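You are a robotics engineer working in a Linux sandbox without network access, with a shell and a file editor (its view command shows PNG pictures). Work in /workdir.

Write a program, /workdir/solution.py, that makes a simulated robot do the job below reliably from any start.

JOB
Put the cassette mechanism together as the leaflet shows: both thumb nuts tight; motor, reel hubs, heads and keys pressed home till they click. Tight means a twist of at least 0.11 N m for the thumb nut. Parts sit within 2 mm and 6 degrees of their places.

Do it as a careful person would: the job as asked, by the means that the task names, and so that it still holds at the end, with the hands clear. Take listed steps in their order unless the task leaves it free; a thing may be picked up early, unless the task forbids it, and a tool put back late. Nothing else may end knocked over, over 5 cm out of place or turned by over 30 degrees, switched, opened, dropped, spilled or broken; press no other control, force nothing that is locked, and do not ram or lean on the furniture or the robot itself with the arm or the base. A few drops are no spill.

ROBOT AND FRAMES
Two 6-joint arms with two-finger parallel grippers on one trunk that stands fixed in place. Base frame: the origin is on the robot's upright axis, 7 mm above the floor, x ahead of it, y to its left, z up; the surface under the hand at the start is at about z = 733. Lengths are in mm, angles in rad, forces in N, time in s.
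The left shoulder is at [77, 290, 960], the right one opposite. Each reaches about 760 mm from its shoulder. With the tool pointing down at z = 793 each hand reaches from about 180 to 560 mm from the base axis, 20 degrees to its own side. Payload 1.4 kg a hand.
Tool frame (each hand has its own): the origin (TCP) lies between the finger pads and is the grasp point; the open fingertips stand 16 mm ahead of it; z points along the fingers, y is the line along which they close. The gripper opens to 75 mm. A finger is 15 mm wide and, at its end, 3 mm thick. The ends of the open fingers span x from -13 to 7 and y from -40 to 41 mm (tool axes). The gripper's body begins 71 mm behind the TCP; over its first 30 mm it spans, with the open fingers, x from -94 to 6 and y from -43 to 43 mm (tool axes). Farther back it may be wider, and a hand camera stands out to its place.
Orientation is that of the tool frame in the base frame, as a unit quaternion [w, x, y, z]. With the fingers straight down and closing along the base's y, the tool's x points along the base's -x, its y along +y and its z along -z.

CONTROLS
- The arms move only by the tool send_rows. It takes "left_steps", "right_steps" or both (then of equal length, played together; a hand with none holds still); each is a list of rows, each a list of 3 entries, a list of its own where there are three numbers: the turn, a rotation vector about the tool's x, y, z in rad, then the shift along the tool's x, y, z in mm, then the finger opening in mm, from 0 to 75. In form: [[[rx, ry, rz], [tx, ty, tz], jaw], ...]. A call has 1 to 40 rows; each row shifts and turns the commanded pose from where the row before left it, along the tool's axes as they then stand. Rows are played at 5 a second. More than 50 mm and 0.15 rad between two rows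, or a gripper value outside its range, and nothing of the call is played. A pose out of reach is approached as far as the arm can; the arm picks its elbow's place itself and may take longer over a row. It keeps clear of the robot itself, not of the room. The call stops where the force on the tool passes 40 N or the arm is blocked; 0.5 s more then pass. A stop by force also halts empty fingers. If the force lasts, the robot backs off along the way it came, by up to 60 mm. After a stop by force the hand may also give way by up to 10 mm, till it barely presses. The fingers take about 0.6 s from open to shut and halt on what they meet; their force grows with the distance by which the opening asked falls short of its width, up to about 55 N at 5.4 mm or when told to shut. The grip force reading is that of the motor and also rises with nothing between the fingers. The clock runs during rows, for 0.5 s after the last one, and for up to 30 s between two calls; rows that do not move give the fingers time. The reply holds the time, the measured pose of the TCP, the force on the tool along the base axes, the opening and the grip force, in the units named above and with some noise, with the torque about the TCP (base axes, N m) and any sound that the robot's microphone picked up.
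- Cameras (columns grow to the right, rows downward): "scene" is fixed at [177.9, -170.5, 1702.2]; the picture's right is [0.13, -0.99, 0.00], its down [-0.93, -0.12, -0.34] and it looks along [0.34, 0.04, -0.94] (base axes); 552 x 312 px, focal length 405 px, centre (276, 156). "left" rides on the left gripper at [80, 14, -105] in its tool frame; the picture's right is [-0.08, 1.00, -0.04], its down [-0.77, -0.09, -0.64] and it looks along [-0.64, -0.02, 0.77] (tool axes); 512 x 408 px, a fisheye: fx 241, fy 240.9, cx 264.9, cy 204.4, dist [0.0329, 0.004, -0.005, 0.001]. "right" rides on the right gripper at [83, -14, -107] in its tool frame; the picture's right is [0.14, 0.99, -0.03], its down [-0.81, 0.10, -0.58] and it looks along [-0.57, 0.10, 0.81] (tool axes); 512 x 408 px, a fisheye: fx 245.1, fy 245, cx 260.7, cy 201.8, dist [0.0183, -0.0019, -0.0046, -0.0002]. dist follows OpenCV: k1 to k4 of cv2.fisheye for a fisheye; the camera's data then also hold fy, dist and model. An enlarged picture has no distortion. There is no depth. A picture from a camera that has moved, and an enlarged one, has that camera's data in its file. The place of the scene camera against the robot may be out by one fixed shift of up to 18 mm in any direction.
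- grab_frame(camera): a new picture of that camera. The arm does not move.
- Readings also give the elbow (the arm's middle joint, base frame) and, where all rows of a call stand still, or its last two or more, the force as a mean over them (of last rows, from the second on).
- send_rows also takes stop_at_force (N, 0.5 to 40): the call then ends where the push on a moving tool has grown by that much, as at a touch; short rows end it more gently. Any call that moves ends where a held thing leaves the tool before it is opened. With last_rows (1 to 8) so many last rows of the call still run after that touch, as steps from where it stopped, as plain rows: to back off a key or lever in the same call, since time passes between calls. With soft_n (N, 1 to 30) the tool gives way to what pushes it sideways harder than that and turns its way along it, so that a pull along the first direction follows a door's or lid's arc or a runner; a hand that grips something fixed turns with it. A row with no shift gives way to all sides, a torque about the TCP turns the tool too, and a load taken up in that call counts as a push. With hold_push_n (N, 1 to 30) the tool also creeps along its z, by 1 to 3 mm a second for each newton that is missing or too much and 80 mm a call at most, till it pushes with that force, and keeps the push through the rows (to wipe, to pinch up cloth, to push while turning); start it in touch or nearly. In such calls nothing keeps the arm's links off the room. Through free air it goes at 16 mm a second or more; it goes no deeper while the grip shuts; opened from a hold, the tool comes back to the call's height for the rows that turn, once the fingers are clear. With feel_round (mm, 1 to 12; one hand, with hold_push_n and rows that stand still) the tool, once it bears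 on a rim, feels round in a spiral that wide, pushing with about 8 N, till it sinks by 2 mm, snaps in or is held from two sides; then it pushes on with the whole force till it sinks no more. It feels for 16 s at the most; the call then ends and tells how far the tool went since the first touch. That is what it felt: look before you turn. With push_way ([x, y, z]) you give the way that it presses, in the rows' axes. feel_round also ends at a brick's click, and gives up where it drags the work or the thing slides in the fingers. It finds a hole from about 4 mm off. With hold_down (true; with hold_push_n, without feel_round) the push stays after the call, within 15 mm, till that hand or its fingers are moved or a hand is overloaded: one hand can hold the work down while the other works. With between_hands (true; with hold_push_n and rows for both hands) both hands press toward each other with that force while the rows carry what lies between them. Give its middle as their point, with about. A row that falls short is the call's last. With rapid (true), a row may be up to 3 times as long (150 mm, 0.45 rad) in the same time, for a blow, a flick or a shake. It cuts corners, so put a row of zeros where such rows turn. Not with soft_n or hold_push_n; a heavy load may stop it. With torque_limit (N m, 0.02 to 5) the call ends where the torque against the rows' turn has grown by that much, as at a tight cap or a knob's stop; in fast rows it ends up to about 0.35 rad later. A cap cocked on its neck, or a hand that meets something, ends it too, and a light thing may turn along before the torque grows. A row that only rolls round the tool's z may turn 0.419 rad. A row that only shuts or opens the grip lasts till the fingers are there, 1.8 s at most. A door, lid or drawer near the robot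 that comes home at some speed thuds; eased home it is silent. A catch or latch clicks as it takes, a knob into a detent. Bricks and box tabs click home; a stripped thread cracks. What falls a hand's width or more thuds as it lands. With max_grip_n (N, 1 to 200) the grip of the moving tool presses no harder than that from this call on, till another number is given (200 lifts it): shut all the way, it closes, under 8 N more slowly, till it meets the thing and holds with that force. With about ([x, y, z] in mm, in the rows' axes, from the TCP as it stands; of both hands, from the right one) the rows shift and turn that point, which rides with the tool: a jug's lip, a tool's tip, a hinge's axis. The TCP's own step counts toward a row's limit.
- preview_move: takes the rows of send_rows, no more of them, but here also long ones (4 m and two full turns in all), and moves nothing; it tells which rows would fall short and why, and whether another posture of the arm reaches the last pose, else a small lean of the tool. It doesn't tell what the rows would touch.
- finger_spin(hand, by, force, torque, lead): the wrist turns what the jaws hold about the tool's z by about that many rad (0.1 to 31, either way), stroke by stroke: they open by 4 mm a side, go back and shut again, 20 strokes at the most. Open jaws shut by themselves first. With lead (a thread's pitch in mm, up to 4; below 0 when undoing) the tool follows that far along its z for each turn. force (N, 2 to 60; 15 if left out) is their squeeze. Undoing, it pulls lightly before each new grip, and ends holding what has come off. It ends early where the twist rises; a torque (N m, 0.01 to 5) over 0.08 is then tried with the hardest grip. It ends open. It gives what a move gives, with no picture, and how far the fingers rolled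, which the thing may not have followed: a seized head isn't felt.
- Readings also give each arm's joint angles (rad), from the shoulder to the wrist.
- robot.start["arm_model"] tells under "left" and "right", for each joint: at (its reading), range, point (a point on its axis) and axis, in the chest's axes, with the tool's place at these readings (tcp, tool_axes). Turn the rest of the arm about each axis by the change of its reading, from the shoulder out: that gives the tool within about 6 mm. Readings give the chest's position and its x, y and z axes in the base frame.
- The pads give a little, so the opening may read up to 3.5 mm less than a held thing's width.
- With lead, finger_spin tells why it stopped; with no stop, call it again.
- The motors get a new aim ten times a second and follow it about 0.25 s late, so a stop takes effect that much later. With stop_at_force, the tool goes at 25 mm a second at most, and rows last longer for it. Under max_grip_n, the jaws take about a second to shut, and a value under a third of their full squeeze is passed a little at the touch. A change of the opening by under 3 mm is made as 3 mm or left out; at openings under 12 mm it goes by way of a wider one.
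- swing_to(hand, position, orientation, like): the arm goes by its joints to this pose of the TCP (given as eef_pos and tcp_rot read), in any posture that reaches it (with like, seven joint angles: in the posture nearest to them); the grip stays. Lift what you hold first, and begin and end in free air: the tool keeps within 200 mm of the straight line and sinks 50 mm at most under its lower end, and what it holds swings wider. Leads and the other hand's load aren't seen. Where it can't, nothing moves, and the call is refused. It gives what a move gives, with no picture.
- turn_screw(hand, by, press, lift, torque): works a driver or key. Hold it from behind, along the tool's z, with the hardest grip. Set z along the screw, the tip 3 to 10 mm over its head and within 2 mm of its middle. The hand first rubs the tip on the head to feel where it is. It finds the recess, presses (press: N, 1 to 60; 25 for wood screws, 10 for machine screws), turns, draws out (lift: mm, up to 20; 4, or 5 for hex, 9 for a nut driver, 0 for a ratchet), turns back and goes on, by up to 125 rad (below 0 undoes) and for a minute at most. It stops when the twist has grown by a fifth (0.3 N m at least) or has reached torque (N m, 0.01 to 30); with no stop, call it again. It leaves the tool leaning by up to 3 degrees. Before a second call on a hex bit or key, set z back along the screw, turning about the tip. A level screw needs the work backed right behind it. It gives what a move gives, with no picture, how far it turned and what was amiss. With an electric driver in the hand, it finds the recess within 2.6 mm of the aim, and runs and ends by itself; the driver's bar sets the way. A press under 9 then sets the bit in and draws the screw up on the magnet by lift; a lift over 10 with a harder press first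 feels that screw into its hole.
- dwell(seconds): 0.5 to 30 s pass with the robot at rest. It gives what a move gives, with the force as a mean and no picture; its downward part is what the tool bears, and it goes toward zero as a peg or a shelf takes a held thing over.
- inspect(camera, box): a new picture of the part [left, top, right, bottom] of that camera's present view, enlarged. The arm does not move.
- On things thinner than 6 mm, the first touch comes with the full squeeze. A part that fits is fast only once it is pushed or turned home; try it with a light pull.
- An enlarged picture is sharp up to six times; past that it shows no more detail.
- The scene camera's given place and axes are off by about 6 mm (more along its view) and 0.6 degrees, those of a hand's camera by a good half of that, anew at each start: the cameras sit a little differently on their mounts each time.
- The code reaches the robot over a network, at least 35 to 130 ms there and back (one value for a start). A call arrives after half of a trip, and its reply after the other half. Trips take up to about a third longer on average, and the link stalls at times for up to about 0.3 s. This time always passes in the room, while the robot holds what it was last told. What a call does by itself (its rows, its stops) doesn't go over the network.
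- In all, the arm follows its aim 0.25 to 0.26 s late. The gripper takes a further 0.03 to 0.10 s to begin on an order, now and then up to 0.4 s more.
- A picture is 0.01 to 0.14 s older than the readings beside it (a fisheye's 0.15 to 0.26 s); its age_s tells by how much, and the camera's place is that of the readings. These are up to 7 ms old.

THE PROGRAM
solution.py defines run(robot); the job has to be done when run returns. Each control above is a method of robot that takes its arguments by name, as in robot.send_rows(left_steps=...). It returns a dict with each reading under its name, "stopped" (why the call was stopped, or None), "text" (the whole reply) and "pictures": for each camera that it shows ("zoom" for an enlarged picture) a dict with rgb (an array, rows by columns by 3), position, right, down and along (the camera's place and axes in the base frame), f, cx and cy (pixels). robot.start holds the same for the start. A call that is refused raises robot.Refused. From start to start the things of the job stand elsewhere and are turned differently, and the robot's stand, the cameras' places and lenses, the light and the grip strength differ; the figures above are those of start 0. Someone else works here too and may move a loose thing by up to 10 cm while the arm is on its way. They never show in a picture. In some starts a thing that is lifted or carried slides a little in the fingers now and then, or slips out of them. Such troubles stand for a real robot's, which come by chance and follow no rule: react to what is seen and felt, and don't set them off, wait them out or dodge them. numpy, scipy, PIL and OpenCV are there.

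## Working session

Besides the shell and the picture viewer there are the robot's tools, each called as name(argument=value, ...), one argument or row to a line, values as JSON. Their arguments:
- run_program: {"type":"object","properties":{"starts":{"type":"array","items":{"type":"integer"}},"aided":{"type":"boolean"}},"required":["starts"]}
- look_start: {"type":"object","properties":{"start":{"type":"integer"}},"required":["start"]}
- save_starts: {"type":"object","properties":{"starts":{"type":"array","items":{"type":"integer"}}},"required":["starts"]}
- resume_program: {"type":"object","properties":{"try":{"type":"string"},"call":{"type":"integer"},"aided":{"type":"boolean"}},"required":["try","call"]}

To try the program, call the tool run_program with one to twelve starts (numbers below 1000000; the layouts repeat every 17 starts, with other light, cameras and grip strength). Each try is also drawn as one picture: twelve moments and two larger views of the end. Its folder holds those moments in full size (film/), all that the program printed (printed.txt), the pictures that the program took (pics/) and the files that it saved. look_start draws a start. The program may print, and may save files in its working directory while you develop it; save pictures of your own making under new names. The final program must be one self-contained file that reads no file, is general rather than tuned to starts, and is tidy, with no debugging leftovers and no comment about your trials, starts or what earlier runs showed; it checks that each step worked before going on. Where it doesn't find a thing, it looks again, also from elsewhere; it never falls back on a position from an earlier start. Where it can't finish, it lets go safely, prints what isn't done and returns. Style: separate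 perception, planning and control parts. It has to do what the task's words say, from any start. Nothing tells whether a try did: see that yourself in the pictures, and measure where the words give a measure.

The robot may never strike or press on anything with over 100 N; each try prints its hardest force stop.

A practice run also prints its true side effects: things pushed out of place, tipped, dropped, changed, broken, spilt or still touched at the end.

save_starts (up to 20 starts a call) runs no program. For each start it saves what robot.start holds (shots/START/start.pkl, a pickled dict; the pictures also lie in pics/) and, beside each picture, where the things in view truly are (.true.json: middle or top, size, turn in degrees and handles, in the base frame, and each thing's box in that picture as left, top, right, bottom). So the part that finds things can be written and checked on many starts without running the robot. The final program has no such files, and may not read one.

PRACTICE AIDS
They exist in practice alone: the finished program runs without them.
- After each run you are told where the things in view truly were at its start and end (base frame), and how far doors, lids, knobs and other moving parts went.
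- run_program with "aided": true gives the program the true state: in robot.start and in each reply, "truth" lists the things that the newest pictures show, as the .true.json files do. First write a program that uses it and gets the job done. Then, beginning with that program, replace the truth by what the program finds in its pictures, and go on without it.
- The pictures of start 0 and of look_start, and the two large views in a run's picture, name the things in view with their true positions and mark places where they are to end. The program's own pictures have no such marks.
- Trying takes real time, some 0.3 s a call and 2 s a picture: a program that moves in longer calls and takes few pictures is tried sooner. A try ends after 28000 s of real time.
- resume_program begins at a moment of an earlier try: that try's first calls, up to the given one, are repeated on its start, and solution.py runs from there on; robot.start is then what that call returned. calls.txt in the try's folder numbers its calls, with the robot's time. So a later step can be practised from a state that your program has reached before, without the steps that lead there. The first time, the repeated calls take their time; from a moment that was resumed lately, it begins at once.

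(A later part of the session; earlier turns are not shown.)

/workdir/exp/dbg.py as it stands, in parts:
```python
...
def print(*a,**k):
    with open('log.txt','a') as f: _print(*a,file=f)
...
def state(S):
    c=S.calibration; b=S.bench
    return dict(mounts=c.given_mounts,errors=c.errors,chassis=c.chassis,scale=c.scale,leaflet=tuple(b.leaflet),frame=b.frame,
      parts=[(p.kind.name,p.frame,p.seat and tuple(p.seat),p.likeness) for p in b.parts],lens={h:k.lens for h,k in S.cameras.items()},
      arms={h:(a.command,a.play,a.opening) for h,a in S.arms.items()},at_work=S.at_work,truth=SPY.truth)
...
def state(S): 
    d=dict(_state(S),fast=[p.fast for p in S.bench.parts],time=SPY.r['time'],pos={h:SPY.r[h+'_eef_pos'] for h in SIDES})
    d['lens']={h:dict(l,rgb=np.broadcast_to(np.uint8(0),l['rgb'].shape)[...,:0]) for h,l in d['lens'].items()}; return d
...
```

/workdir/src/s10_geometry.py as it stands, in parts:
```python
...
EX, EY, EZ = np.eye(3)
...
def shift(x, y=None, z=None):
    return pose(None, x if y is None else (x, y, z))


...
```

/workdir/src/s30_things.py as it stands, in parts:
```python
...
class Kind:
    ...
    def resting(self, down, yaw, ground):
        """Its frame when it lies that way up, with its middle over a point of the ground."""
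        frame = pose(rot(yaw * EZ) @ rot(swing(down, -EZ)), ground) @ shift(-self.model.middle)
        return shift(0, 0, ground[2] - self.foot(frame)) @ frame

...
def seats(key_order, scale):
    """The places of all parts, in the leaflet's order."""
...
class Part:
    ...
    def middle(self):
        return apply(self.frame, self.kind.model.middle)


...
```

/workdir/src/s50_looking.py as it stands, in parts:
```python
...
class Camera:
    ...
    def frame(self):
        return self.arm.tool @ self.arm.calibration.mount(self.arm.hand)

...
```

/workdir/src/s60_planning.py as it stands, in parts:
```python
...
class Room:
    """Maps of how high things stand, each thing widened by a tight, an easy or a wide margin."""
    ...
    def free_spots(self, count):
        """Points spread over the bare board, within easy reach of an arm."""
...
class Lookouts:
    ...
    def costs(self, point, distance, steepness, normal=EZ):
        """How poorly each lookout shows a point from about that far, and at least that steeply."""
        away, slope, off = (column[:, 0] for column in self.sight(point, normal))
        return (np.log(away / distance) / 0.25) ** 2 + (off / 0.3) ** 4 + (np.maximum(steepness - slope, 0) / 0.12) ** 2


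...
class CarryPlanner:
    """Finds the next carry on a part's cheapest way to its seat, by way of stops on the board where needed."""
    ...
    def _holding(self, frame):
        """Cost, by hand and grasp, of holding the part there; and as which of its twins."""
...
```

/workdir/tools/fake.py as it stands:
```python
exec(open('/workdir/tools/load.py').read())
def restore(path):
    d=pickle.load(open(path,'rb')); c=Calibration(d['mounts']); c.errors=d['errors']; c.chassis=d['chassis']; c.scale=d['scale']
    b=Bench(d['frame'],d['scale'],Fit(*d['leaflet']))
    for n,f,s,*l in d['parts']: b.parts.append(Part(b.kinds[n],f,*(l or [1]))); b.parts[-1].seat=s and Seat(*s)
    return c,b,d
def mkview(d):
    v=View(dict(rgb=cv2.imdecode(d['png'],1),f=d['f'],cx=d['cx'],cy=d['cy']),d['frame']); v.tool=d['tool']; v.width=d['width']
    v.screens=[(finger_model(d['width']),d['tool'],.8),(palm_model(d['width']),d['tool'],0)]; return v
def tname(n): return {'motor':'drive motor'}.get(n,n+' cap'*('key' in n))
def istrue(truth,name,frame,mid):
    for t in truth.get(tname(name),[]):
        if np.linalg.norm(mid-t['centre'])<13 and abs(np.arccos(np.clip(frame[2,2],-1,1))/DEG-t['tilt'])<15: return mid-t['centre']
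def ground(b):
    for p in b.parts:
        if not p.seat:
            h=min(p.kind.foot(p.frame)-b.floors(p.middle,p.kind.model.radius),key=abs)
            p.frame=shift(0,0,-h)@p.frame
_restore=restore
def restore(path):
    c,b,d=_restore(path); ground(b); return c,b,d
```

```bash
cd /workdir && cat > /tmp/t1.py <<'E'
exec(open('/workdir/tools/fake.py').read())
c,b,d=restore('runs/030_start34/st/0601_plan.pkl'); p=[p for p in b.parts if p.kind.name=='reel hub' and not p.seat][0]
s=seats(d['order'],b.scale)[10]; R=Room(b,c,p); P=CarryPlanner(R,p.kind,b.frame@shift(s.place)); G=P.grasps
ang=lambda C:[(int(a*7.5),round(float(C[...,a,:].min()),1)) for a in range(48) if np.isfinite(C[...,a,:].min())]
for g in range(len(G.costs)):
    print('grip',g,ang(G.costs[g])[:20]); print(' take',ang((P._holding(p.frame)[0]+G.costs)[:,g])); print(' seat',ang(P.to_seat[:,g]))
    print(' upright',ang(P._holding(p.kind.resting(-EZ,0,R.free_spots(1)[0]))[0][:,g]))
c,b,d=restore('runs/030_start38/state.pkl'); print([(p.kind.name,p.middle.round(),round(p.likeness,2)) for p in b.parts if p.likeness<.7])
E
python3 /tmp/t1.py
```

```text
grip 0 [(0, 1.6), (7, 2.0), (15, 2.0), (22, 2.0), (30, 2.0), (37, 2.0), (45, 2.0), (52, 1.9), (60, 4.1), (307, 3.6), (315, 3.3), (322, 3.2), (330, 3.1), (337, 2.0), (345, 2.0), (352, 2.0)]
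 take []
 seat [(0, 0.5), (7, 0.5), (15, 0.5), (22, 0.6), (30, 0.8), (37, 1.5), (45, 1.8), (307, 1.4), (315, 1.1), (322, 0.8), (330, 0.6), (337, 0.4), (345, 0.4), (352, 1.0)]
 upright [(0, 0.3), (7, 0.3), (15, 0.4), (22, 0.5), (30, 0.7), (37, 1.0), (307, 1.6), (315, 1.1), (322, 0.8), (330, 0.6), (337, 0.4), (345, 0.3), (352, 0.3)]
grip 1 [(0, 5.3), (7, 5.3), (15, 5.3), (22, 5.3), (30, 5.3), (37, 5.3), (45, 5.3), (52, 5.3), (60, 5.3), (67, 5.3), (75, 5.3), (82, 5.3), (90, 5.3), (97, 5.3), (105, 5.3), (112, 5.3), (120, 5.3), (127, 5.3), (135, 5.3), (142, 5.3)]
 take [(52, 8.1), (60, 6.7), (67, 6.3), (75, 6.1), (82, 5.9), (90, 5.7), (97, 5.6), (105, 5.6), (112, 5.6), (120, 5.7), (127, 5.9), (135, 6.1), (142, 6.6), (202, 7.1), (210, 6.5), (217, 6.1), (225, 5.9), (232, 5.8), (240, 5.7), (247, 5.7), (255, 5.8), (262, 5.8), (270, 5.9), (277, 6.0), (285, 6.2)]
 seat []
 upright []
grip 2 [(0, 1.7), (7, 1.7), (15, 1.7), (22, 1.7), (30, 1.7), (37, 1.7), (45, 1.7), (52, 1.7), (60, 1.7), (67, 1.7), (75, 1.7), (82, 1.7), (90, 1.7), (97, 1.7), (105, 1.7), (112, 1.7), (120, 1.7), (127, 1.7), (135, 1.7), (142, 1.7)]
 take [(0, 7.2), (7, 7.0), (15, 7.3), (22, 7.1), (30, 7.4), (37, 7.2), (45, 7.5), (52, 7.2), (60, 7.4), (67, 7.1), (75, 7.3), (82, 7.0), (90, 7.2), (97, 7.0), (105, 7.3), (112, 7.1), (120, 7.4), (127, 7.2), (135, 7.5), (142, 7.2), (150, 7.4), (157, 7.1), (165, 7.3), (172, 7.0), (180, 7.2), (187, 7.0), (195, 7.3), (202, 7.1), (210, 7.4), (217, 7.2), (225, 7.5), (232, 7.2), (240, 7.4), (247, 7.1), (255, 7.3), (262, 7.0), (270, 7.2), (277, 7.0), (285, 7.3), (292, 7.1), (300, 7.4), (307, 7.2), (315, 7.5), (322, 7.2), (330, 7.4), (337, 7.1), (345, 7.3), (352, 7.0)]
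 seat []
 upright []
grip 3 [(0, 1.7), (7, 1.7), (15, 1.7), (22, 1.7), (30, 1.7), (37, 1.7), (45, 1.7), (52, 1.7), (60, 1.7), (67, 1.7), (75, 1.7), (82, 1.7), (90, 1.7), (97, 1.7), (105, 1.7), (112, 1.7), (120, 1.7), (127, 1.7), (135, 1.7), (142, 1.7)]
 take [(0, 4.6), (7, 4.7), (15, 4.7), (22, 4.8), (30, 4.8), (37, 4.9), (45, 4.9), (52, 4.9), (60, 4.8), (67, 4.8), (75, 4.7), (82, 4.7), (90, 4.6), (97, 4.7), (105, 4.7), (112, 4.8), (120, 4.8), (127, 4.9), (135, 4.9), (142, 4.9), (150, 4.8), (157, 4.8), (165, 4.7), (172, 4.7), (180, 4.6), (187, 4.7), (195, 4.7), (202, 4.8), (210, 4.8), (217, 4.9), (225, 4.9), (232, 4.9), (240, 4.8), (247, 4.8), (255, 4.7), (262, 4.7), (270, 4.6), (277, 4.7), (285, 4.7), (292, 4.8), (300, 4.8), (307, 4.9), (315, 4.9), (322, 4.9), (330, 4.8), (337, 4.8), (345, 4.7), (352, 4.7)]
 seat []
 upright []
[('reel hub', array([ 466., -257.,  746.]), np.float64(0.67)), ('reel gear', array([537.,  28., 745.]), np.float64(0.67)), ('erase head', array([323.,  42., 744.]), np.float64(0.69))]
```

```bash
cd /workdir && ls && wc -l src/*.py
```

```text
__pycache__
data
exp
pics
runs
shots
solution.py
src
start0
tools
    90 src/s10_geometry.py
    67 src/s15_kinematics.py
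   136 src/s20_shapes.py
   320 src/s30_things.py
   239 src/s40_fitting.py
   104 src/s45_calibration.py
   146 src/s50_looking.py
   189 src/s55_parts.py
   436 src/s60_planning.py
   130 src/s70_arm.py
   240 src/s80_station.py
   301 src/s85_handling.py
   128 src/s90_job.py
  2526 total
```

```bash
cd /workdir && cat src/s60*.py
```

```text
# =====================================================================================
# PLANNING: free room, routes and places to look from
# =====================================================================================

# The robot's own plate, and the arms' pedestals on it.
TRUNK = [loft(oblong(240, 860, (50, 0)), 790, 870, "black")] + [
    loft(oblong(120, 120, base[:2]), 870, 1010, "black") for base in ARM_BASE.values()]


def finger_points():
    """Points on the shut fingers in the tool's frame; the last column tells how each moves as they open."""
    points = []
    for z in np.r_[np.arange(16, -12, -3.5), np.arange(-12, -40, -4.5)]:
        back, inner, outer = (np.interp(-z, -FINGER[:, 0], FINGER[:, k]) for k in (1, 2, 3))
        across = np.linspace(back, FINGER_FRONT + 0.5, 5)
        section = [(x, outer) for x in across] + [(x, inner) for x in (across if z > 15 else across[::4])]
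        points += [(x, y, z) for x, y in section]
    points += [(x, y, np.interp(x, (-95, -55), (-52, -38))) for x in np.linspace(-95, -62, 5) for y in (0, 12, 24)]  # their roots
    return np.array([(x, side * y, z, 1, side / 2) for x, y, z in points for side in (1, -1)], np.float32)


def body_points(camera):
    """Points on the gripper's body, the wrist, and the camera with its rod, in the same form."""
    points = [(x, y, z) for x in np.linspace(-94, 6, 6) for y in np.linspace(-43, 43, 5) for z in (-71, -101)
              if x in (-94, 6) or abs(y) == 43]
    points += [(x, y, z) for x, y in circle(38, 6, (-44, 0)) for z in (-135, -170, -205)]
    points += list(apply(camera, list(itertools.product((-12, 12), (-12, 12), (-27, -2)))))
    points += [apply(camera, (0, 0, -15)) + (x, 0, 5) for x in (-25, -45, -65)]
    return np.c_[points, np.ones(len(points)), np.zeros(len(points))].astype(np.float32)


def sight_points(camera):
    """Points on the line from the camera toward the fingertips, in the same form."""
    return np.linspace((0, 0, 12, 1, 0), np.r_[camera[:, 3], 0], 21, dtype=np.float32)[3:]


def placed(frames, points, openings=0.0):
    """Such points for an array of frames, as x, y and z arrays."""
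    columns = np.concatenate([frames[:, :3], frames[:, :3, 1:2] * np.reshape(openings, (-1, 1, 1))], 2)
    return np.swapaxes(columns.astype(np.float32), 0, 1) @ points.T


def fingertip_height(tool, opening):
    return float(placed(tool[None], Room.FINGERS, opening)[2].min())


class Room:
    """Maps of how high things stand, each thing widened by a tight, an easy or a wide margin."""

    CORNER, SIZE = np.array([40, -760]), (960, 1520)
    FINGERS = finger_points()

    def __init__(self, bench, calibration, without=None):
        self.bench, self.calibration = bench, calibration
        self.bodies = {hand: body_points(calibration.mount(hand)) for hand in SIDES}
        self.sights = {hand: sight_points(calibration.mount(hand)) for hand in SIDES}
        solids = [moved(solid, frame * (model.scale, model.scale, model.scale, 1))
                  for model, frame in bench.things(without) for solid in model.solids]
        self.heights = np.full(self.SIZE, bench.table_top, np.float32)
        self._paint(self.heights, solids + self._leaflet_steps())
        self.tight, self.easy = (cv2.dilate(self.heights, cv2.getStructuringElement(cv2.MORPH_ELLIPSE, (n, n)))
                                 for n in (3, 7))
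        with_trunk = self.heights.copy()
        self._paint(with_trunk, TRUNK)
        self.bulk = cv2.erode(with_trunk, np.ones((6, 6), np.uint8))  # what one can't see past
        self.wide = cv2.dilate(with_trunk, np.ones((21, 21), np.uint8))
        self.transit = np.maximum(self.wide, np.float32(bench.board_top + 24))

    def _leaflet_steps(self):
        """The leaning leaflet as a stair that stands a little before it, with its prop behind."""
        frame, (width, height) = self.bench.leaflet.frame, LEAFLET_SIZE * self.bench.leaflet.scale + 16
        strips = [moved(loft(oblong(width, 6, (0, y)), -4, 3, "white"), frame) for y in np.arange(3, height, 6)]
        return strips + [strips[-1]._replace(low=strips[-1].low + 80 * unit(frame[:3, 1] * (1, 1, 0)))]

    def _paint(self, heights, solids):
        for corners in sorted((np.vstack([s.low, s.high]) for s in solids), key=lambda c: c[:, 2].max()):
            hull = cv2.convexHull(np.round((corners[:, 1::-1] - self.CORNER[::-1]) * 16).astype(np.int32))
            cv2.fillConvexPoly(heights, hull, float(corners[:, 2].max()), shift=4)

    def level(self, heights, x, y):
        rows = np.clip(x - np.float32(self.CORNER[0] - 0.5), 0, self.SIZE[0] - 1).astype(np.int32)
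        columns = np.clip(y - np.float32(self.CORNER[1] - 0.5), 0, self.SIZE[1] - 1).astype(np.int32)
        return heights.ravel()[rows * self.SIZE[1] + columns]

    def clearance(self, heights, tools, points, openings=0.0):
        """For each tool frame, the least height of the points over a map."""
        openings, least = np.broadcast_to(openings, len(tools)), [np.zeros(0)]
        for k in range(0, len(tools), 1500):
            x, y, z = placed(tools[k:k + 1500], points, openings[k:k + 1500])
            least.append((z - self.level(heights, x, y)).min(1))
        return np.concatenate(least)

    def roomy(self, tools, openings):
        """Whether the fingers, so wide open, have room to spare there."""
        return self.clearance(self.easy, tools, self.FINGERS, openings) > TIP_CLEARANCE

    def misgivings(self, hand, tools):
        """A cost for tool frames where the camera's sight is blocked, or like those where something went wrong."""
        sight = self.clearance(self.bulk, tools, self.sights[hand])
        costs = 6.0 * (sight < 0) + 100 * (sight < -15)
        for other, tool in self.bench.mishaps:
            costs += 2 * (other == hand) * (np.abs((tools - tool) / (0.3, 0.3, 0.3, 40)).max((1, 2)) < 1)
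        return costs

    def pose_costs(self, hand, tools, widths):
        """How awkward it is to come straight down to each tool frame; inf where it can't be done."""
        shape = tools.shape[:-2]
        tools, widths = tools.reshape(-1, 4, 4), np.broadcast_to(widths, shape).ravel()
        costs = np.zeros(len(tools))
        left = np.flatnonzero((tools[:, 2, 2] < -0.5) & (tools[:, 1, 3] * SIDES[hand] > -230))
        left = left[self.clearance(self.tight, tools[left], self.FINGERS[:20], widths[left] + TIGHT_GAP) > TIP_CLEARANCE]
        for rise in (0, 35):
            room = joint_room(self.calibration.motor_joints(hand, shift(0, 0, rise) @ tools[left]))
            costs[left] += 0.06 / np.maximum(room, 0.02)
            left = left[room > 0.03]
        body = self.clearance(self.wide, tools[left], self.bodies[hand])
        costs[left] += 5 / np.maximum(body, 3)
        left = left[body > 4]
        left = left[self.clearance(self.tight, tools[left], self.FINGERS, widths[left] + TIGHT_GAP) > TIP_CLEARANCE]
        costs[left] += self.misgivings(hand, tools[left])
        result = np.full(len(tools), np.inf)
        result[left] = costs[left] + 3 * (1 + tools[left, 2, 2]) + 1.5 * ~self.roomy(tools[left], widths[left] + EASY_GAP)
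        return result.reshape(shape)

    def passable(self, hand, corners, points, opening):
        """Whether the arm keeps clear on straight joint moves through these postures."""
        joints = np.vstack([np.linspace(a, b, 2 + int(np.abs(b - a).max() / 0.02)) for a, b in zip(corners, corners[1:])])
        tools = self.calibration.tool(hand, Posture(joints, 0.0))
        clear = self.clearance(self.transit, tools, points, opening)
        gone = np.r_[0, np.cumsum(np.linalg.norm(np.diff(tools[:, :2, 3], axis=0), axis=1))]
        needed = np.minimum(np.minimum(clear[0] + 0.7 * gone, clear[-1] + 0.7 * (gone[-1] - gone)) - 3, 14)
        return (clear > needed).all()

    def route(self, hand, start, goal, opening, load=()):
        """Postures to go through from start to goal; load: the corners of what is held, in the tool's frame."""
        points = np.vstack([self.FINGERS[::3], self.bodies[hand]] + [np.r_[corner, 1, 0] for corner in load])
        ends = forward(hand, np.array([start, goal]))
        inward = unit((ARM_BASE[hand] - ends[:, :3, 3]) * (1, 1, 0))
        for rise, retreat in ((0, 0), (20, 0), (40, 0), (70, 0), (40, 50), (70, 90), (120, 0), (120, 90), (190, 0), (190, 130)):
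            raised = ends.copy()
            raised[:, 2, 3] = np.maximum(ends[:, 2, 3], ends[:, 2, 3].min() + rise)
            raised[:, :3, 3] += inward * np.clip(ends[:, :1, 3] - 400, 0, retreat)
            vias = list(np.clip(backward(hand, raised), JOINT_LOW + 0.02, JOINT_HIGH - 0.02))
            halfway = (vias[0] + vias[1]) / 2
            for middle in ([], [halfway + (0, -0.1, 0.08, 0, 0, 0)], [halfway + (0, -0.3, 0.3, 0, 0, 0)]):
                corners = [start, vias[0], *middle, vias[1], goal]
                if joint_room(np.array(corners[1:-1])).min() > 0 and self.passable(hand, corners, points, opening):
                    return corners[1:]
        return None

    def free_spots(self, count):
        """Points spread over the bare board, within easy reach of an arm."""
        bare = (np.abs(self.heights - self.bench.board_top) < 0.5).astype(np.uint8)
        space = cv2.distanceTransform(bare, cv2.DIST_L2, 3)[::8, ::8]
        spots = np.argwhere(space > 26) * 8 + self.CORNER
        reach = np.array([np.linalg.norm(spots - base[:2], axis=1) for base in ARM_BASE.values()])
        worth = np.minimum(space[space > 26], 80) - 0.1 * reach.max(0) - np.maximum(reach.min(0) - 480, 0)
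        worth -= np.maximum(260 - spots[:, 0], 0)
        chosen, apart = [], np.full(len(spots), 90.0)
        for _ in range(min(count, len(spots))):
            chosen.append(spots[np.argmax(worth + 1.5 * apart)])
            apart = np.minimum(apart, np.linalg.norm(spots - chosen[-1], axis=1))
        return [np.r_[spot, self.bench.board_top] for spot in chosen]

    def under(self, kind, frame):
        """The height of what lies under a part."""
        return float(self.level(self.heights, *apply(frame, kind.plain.corners).T[:2]).max())

    def lies_free(self, kind, frame):
        """Whether a part would touch nothing but the board there."""
        low, high = kind.plain.corners.min(0), kind.plain.corners.max(0)
        grid = np.stack(np.meshgrid(*[np.linspace(a, b, 2 + int((b - a) / 14)) for a, b in zip(low, high)]), -1)
        x, y, _ = apply(frame, grid.reshape(-1, 3)).T
        return np.abs(self.level(self.wide, x, y) - self.bench.board_top).max() < 0.5


class Lookouts:
    """A stock of safe postures above the bench, from which to choose where a hand's camera looks from."""

    BEST_SIGHT = unit([0, -0.35, 1])  # in the camera's frame, clear of the fingers

    def __init__(self, hand, room):
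        draw = np.random.default_rng(1).uniform
        count = 12000
        joints = draw((-1.5, -0.6, 0.7, 0, -0.7, -1.7), (1.5, 1.3, 2.6, 0, 0.7, 1.7), (count, 6))
        joints[:, 3] = np.pi - draw(-0.3, 1.1, count) - joints[:, 1] - joints[:, 2]
        tools = room.calibration.tool(hand, Posture(joints, 0.0))
        height, aside = tools[:, 2, 3] - room.bench.board_top, tools[:, 1, 3] * SIDES[hand]
        good = np.flatnonzero((joint_room(joints) > 0.1) & (height < 260) & (aside > -120) & (aside < 470)
                              & (tools[:, 0, 3] > 220))
        points = np.vstack([room.FINGERS[::3], room.bodies[hand]])
        good = good[room.clearance(cv2.dilate(room.transit, np.ones((51, 51), np.uint8)), tools[good], points, 75) > 45]
        self.joints, self.cameras = joints[good], tools[good] @ room.calibration.mount(hand)

    def sight(self, points, normal=EZ):
        """For each lookout and point of a surface: its distance, the sine of the view's slope, its angle off the best line."""
        rays = np.reshape(points, (1, -1, 3)) - self.cameras[:, None, :3, 3]
        distance = np.linalg.norm(rays, axis=2)
        along = (rays * (self.cameras[:, None, :3, :3] @ self.BEST_SIGHT)).sum(2) / distance
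        return distance, -rays @ normal / distance, np.arccos(np.clip(along, -1, 1))

    def costs(self, point, distance, steepness, normal=EZ):
        """How poorly each lookout shows a point from about that far, and at least that steeply."""
        away, slope, off = (column[:, 0] for column in self.sight(point, normal))
        return (np.log(away / distance) / 0.25) ** 2 + (off / 0.3) ** 4 + (np.maximum(steepness - slope, 0) / 0.12) ** 2


# =====================================================================================
# PLANNING: how to take a part, and where to
# =====================================================================================

EASY_GAP, TIGHT_GAP = 10.0, 4.5  # how much wider than a part the fingers open
TIP_CLEARANCE = 0.8
REGRASP_COST, AWKWARD = 6.0, 8.0

# grasp: the tool in the part's frame; release: the tool's frame where it lets go, or None for the seat;
# cost: how awkward the part is to take like this.
Carry = namedtuple("Carry", "hand grasp width opening release cost")


def finite(costs):
    """The flat indices and the values of the finite costs."""
    where = np.flatnonzero(np.isfinite(costs)).astype(np.int32)
    return where, costs.ravel()[where].astype(np.float32)


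class Grasps:
    """The ways to hold a kind of part, by grip and side, by angle round the closing line, and by place on the pads."""

    STEP = 7.5 * DEG

    def __init__(self, kind):
        frames, costs, widths = [], [], []
        fineness = 2 if kind.model.radius < 14 and not kind.round else 1
        on_pad = np.array([(x, 0, z) for x in np.linspace(-4.5, 3, 3 * fineness + 1) for z in np.linspace(11, 17, 4 * fineness + 1)])
        for grip, side in itertools.product(kind.grips, (1, -1)):
            if kind.round and grip.axis == 1 and side < 0:
                continue
            closing = side * np.eye(3)[grip.axis]
            along = np.array([rot(angle * closing) @ (EX if grip.axis == 2 else -EZ)
                              for angle in np.arange(0, 2 * np.pi - 1e-6, self.STEP)])
            rotations = np.stack([np.cross(closing, along), np.broadcast_to(closing, along.shape), along], -1)
            tools = np.array([[pose(r, grip.middle - r @ place) for place in on_pad] for r in rotations])
            frames.append(tools)
            costs.append(self._costs(grip, tools))
            widths.append(np.full(tools.shape[:2], grip.size[grip.axis]))
        self.frames, self.costs, self.widths = np.array(frames), np.array(costs), np.array(widths)

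    @staticmethod
    def _costs(grip, tools):
        """Grasps cost the more, the less of the grip's faces the pads cover."""
        spread = np.array(list(itertools.product(np.linspace(-0.45, 0.45, 10), repeat=2)))
        face = grip.middle + np.insert(spread, grip.axis, 0, 1) * grip.size
        x, _, z = np.moveaxis((face - tools[..., None, :3, 3]) @ tools[..., :3, :3], -1, 0)
        covered = np.clip(np.minimum(np.minimum(15.5 - z, FINGER_FRONT - x), x + 8.5) / 2, 0, 1).mean(-1)
        extent = np.linalg.norm(np.delete(grip.size, grip.axis)) * covered ** (0.7 if grip.size.min() > 2 else 1)
        costs = np.where(extent > 0.7, 10 / np.maximum(extent, 0.7), np.inf)
        if grip.flange:
            x, y, z = placed(tools.reshape(-1, 4, 4), Room.FINGERS)
            lowest = np.where(np.hypot(x, y) < grip.flange + 1, z, np.inf).min(1).reshape(costs.shape)
            costs[lowest < grip.middle[2] - grip.size[2] / 2 + TIP_CLEARANCE] = np.inf
        return costs


class CarryPlanner:
    """Finds the next carry on a part's cheapest way to its seat, by way of stops on the board where needed."""

    def __init__(self, room, kind, seat_frame):
        self.room, self.kind, self.grasps = room, kind, Grasps(kind)
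        self.to_seat = self._holding(seat_frame)[0]

    def _holding(self, frame):
        """Cost, by hand and grasp, of holding the part there; and as which of its twins."""
        usable = np.isfinite(self.grasps.costs)
        costs = np.full((len(SIDES),) + usable.shape, np.inf, np.float32)
        twins = np.zeros(costs.shape, np.uint8)
        tools = (frame @ self.kind.twins)[:, None] @ self.grasps.frames[usable]
        for h, hand in enumerate(SIDES):
            each = self.room.pose_costs(hand, tools, self.grasps.widths[usable])
            costs[h, usable], twins[h, usable] = each.min(0), each.argmin(0)
        return costs, twins

    def _setting(self, holding):
        """Cost, by hand and grasp, of letting the part go there, if need be askew; and by how many steps askew."""
        most = int(self.kind.lean * DEG / Grasps.STEP + 0.01)
        options = [np.roll(holding, -lean, 2) + np.float32(0.35 * abs(lean) ** 1.4) for lean in range(-most, most + 1)]
        return np.min(options, 0), np.argmin(options, 0) - most

    def _by_stops(self):
        """For each hand and grasp, the cost of getting to the seat by way of stops, and the first of these."""
        kind, stops = self.kind, []
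        for spot, down in itertools.product(self.room.free_spots(9), kind.stands):
            for yaw in np.arange(0, 360, 360 if kind.round and abs(down[2]) == 1 else 45 if kind.round else 20):
                frame = kind.resting(down, yaw * DEG, spot)
                if self.room.lies_free(kind, frame):
                    holding = self._holding(frame)[0]
                    stops.append((frame, finite(holding + self.grasps.costs), finite(self._setting(holding)[0])))
        totals, firsts = np.full(self.to_seat.size, np.inf), np.zeros((self.to_seat.size, 4, 4))
        for _ in range(3):
            onward = np.minimum(self.to_seat.ravel(), totals)
            for frame, (taken, taking), (left, leaving) in stops:
                costs = leaving + REGRASP_COST + (taking + onward[taken]).min(initial=np.inf)
                better = costs < totals[left]
                totals[left[better]], firsts[left[better]] = costs[better], frame
        return totals.reshape(self.to_seat.shape), firsts.reshape(self.to_seat.shape + (4, 4))

    def plan(self, frame):
        """The best carry from where the part lies, or None."""
        taking, twins = self._holding(frame)
        grasps = self.kind.twins[twins] @ self.grasps.frames
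        taking = taking + self.grasps.costs
        totals = direct = taking + self.to_seat
        if direct.min() > taking.min() + 1.5 * REGRASP_COST:
            by_stops, stops = self._by_stops()
            totals = np.minimum(direct, taking + by_stops)
        best = np.unravel_index(totals.argmin(), totals.shape)
        if not np.isfinite(totals[best]):
            return None
        width = self.grasps.widths[best[1:]]
        gap = next((gap for gap in (EASY_GAP, 8, 6) if self.room.roomy((frame @ grasps[best])[None], width + gap)[0]), TIGHT_GAP)
        release = None if direct[best] <= totals[best] else self._release(stops[best], *best)
        return Carry(list(SIDES)[best[0]], grasps[best], width, width + gap, release, taking[best])

    def _release(self, stop, hand, grip, angle, place):
        """The tool's frame where a part held like this is let go for a stop."""
        holding, twins = self._holding(stop)
        angle = (angle + self._setting(holding)[1][hand, grip, angle, place]) % holding.shape[2]
        return stop @ self.kind.twins[twins[hand, grip, angle, place]] @ self.grasps.frames[grip, angle, place]


def plan_setting_aside(room, hand, kind, frame, grasp, width):
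    """The tool's frame where it sets a held part down on the bare board, the same way up as in frame; or None."""
    middle = apply(frame, kind.model.middle)
    foot = np.r_[middle[:2], kind.foot(frame)]
    frames = [shift(spot - foot) @ turn(degrees * DEG * EZ, middle) @ frame
              for spot in room.free_spots(9) for degrees in range(0, 360, 15)]
    tools = np.reshape([frame @ grasp for frame in frames if room.lies_free(kind, frame)], (-1, 4, 4))
    reach = np.linalg.norm(tools[:, :2, 3] - ARM_BASE[hand][:2], axis=1)
    costs = np.min([room.pose_costs(hand, shift(0, 0, rise) @ tools, width) + rise for rise in (0, 3, 6, 10)], 0)
    costs += 0.03 * np.maximum(reach - 400, 0)
    return tools[costs.argmin()] if np.isfinite(costs.min(initial=np.inf)) else None


class FetchPlanner:
    """Finds a grasp of any bearing that gets a part out of an awkward place, by improving on random ones."""

    # The tool's yaw, its leans sideways and forward; and the x and z in its frame of the part's middle.
    LOW, HIGH = np.array([[-np.pi, -0.6, -1.0, -14, 5], [np.pi, 0.6, 1.0, 12, 26]])

    def __init__(self, room, part):
        self.room, self.part = room, part  # the room has the part in it
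        model = part.kind.plain
        low, high = model.corners.min(0), model.corners.max(0)
        inside = np.random.default_rng(1).uniform(low, high, (16000, 3))
        inside = inside[model.contains(inside)]
        buried = np.all([model.contains(inside + 0.3 * way) for way in (EX, EY, EZ, -EX, -EY, -EZ)], 0)
        self.skin = np.vstack([inside[~buried][:700], model.points[::1 + len(model.points) // 300]])

    def _pinch(self, grasps):
        """For each grasp: how poorly the pads would hold, and the y at which each meets the part."""
        x, y, z = placed(np.linalg.inv(grasps), np.c_[self.skin, np.tile((1, 0), (len(self.skin), 1))].astype(np.float32))
        depth = np.minimum(np.minimum(FINGER[0, 0] - z, FINGER_FRONT - x), 0.77 * (x - FINGER[0, 1]) + 0.64 * (FINGER[0, 0] - z))
        costs, faces, contacts = 5 * np.maximum(2.5 - depth.max(1), 0), [], []
        for out in (y, -y):
            shrunk, face, widened = (np.where(depth > margin, out, -30).max(1) for margin in (1.3, 0, -1.3))
            weights = np.exp(np.clip(out - face[:, None], -10, 0) / 0.3) * (depth > 0) + 1e-12
            costs += 4 * np.minimum((widened - shrunk) / 2.6, 1)
            faces.append(face)
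            contacts.append([(weights * each).sum(1) / weights.sum(1) for each in (x, z)])
        askew = np.linalg.norm(np.subtract(*contacts), axis=0) / np.maximum(faces[0] + faces[1], 1)
        return costs + 8 * np.minimum(askew, 1) + 4 / np.maximum(depth.max(1), 1), faces[0], -faces[1]

    def _rate(self, hand, choices):
        """For each choice: the cost of its pinch, how far it lacks room, the tool's frame and the width held."""
        room, tools = self.room, np.tile(np.eye(4), (len(choices), 1, 1))
        tools[:, :3, :3] = Rotation.from_euler("ZXY", choices[:, :3]).as_matrix() @ TOOL_DOWN
        tools[:, :3, 3] = self.part.middle - tools[:, :3, 0] * choices[:, 3:4] - tools[:, :3, 2] * choices[:, 4:]
        pinch, one, other = self._pinch(inv(self.part.frame) @ tools)
        widths = np.maximum(one - other, 0)
        tools[:, :3, 3] += tools[:, :3, 1] * (one + other)[:, None] / 2
        joints = np.min([joint_room(room.calibration.motor_joints(hand, shift(0, 0, rise) @ tools)) for rise in (0, 35)], 0)
        lacks = [1.2 - room.clearance(room.tight, tools, room.FINGERS, widths + 8),
                 (4 - room.clearance(room.wide, tools, room.bodies[hand])) / 2, (0.06 - joints) * 20]
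        pinch += np.abs(choices[:, 1]) + room.misgivings(hand, tools)
        return pinch, np.log1p(np.maximum(lacks, 0)).sum(0), tools, widths

    def plan(self, seed):
        """The best carry, with its release left open; or None."""
        draw, options = np.random.default_rng(seed), []
        for hand in SIDES:
            choices = draw.uniform(self.LOW, self.HIGH, (12000, 5))
            for spread in np.geomspace(0.08, 0.004, 12):
                pinch, lack, tools, widths = (np.concatenate(column) for column in zip(
                    *[self._rate(hand, choices[k:k + 1000]) for k in range(0, len(choices), 1000)]))
                order = np.argsort(pinch + 6 * lack)[:80]
                choices = np.tile(choices[order], (20, 1))
                choices[80:] += spread * (self.HIGH - self.LOW) * draw.normal(size=choices[80:].shape)
            best = order[0]
            if pinch[best] < 9 and lack[best] < 0.7 and tools[best, 1, 3] * SIDES[hand] > -230:
                options.append(Carry(hand, inv(self.part.frame) @ tools[best], widths[best], widths[best] + 8, None,
                                     pinch[best] + 6 * lack[best]))
        return min(options, key=lambda carry: carry.cost, default=None)


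def plan_carry(room, part, seat, may_fetch):
    """How to take a part next on its way to a seat, or None; room is without the part.
    One that lies awkwardly is first fetched to a better place."""
    bench, proud = room.bench, 2 * ("head" in seat.kind and not part.seat)
    carry = CarryPlanner(room, part.kind, bench.frame @ shift(seat.place + proud * EZ)).plan(part.frame)
    if not part.seat and (carry is None or may_fetch and carry.cost > AWKWARD):
        fetch = FetchPlanner(Room(bench, room.calibration), part).plan(len(bench.mishaps))
        release = fetch and plan_setting_aside(room, fetch.hand, part.kind, part.frame, fetch.grasp, fetch.width)
        if release is not None:
            return fetch._replace(release=release)
    return carry


def plan_turning(room, kind, frame):
    """The hand and grasp that turn a nut on its post the farthest at a stroke: the carry that
    starts a stroke, and the stroke's angle; the carry is None if it can't be turned."""
    grasps, count, options = Grasps(kind), len(kind.twins), []
    usable = grasps.costs[0] < 3.5
    frames, width = grasps.frames[0][usable], grasps.widths[0, 0, 0]
    for hand in SIDES:
        costs = room.pose_costs(hand, (frame @ kind.twins)[:, None] @ frames, width + EASY_GAP - TIGHT_GAP)
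        worst = costs
        for steps in range(1, count // 2):
            worst = np.maximum(worst, np.roll(costs, steps, 0))
            totals = worst + grasps.costs[0][usable] + 2 * count / steps
            twin, grasp = np.unravel_index(totals.argmin(), totals.shape)
            carry = Carry(hand, kind.twins[twin] @ frames[grasp], width, width + EASY_GAP, None, totals.min())
            options.append((carry, 2 * np.pi * steps / count))
    best = min(options, key=lambda option: option[0].cost)
    return best if np.isfinite(best[0].cost) else (None, 0)
```

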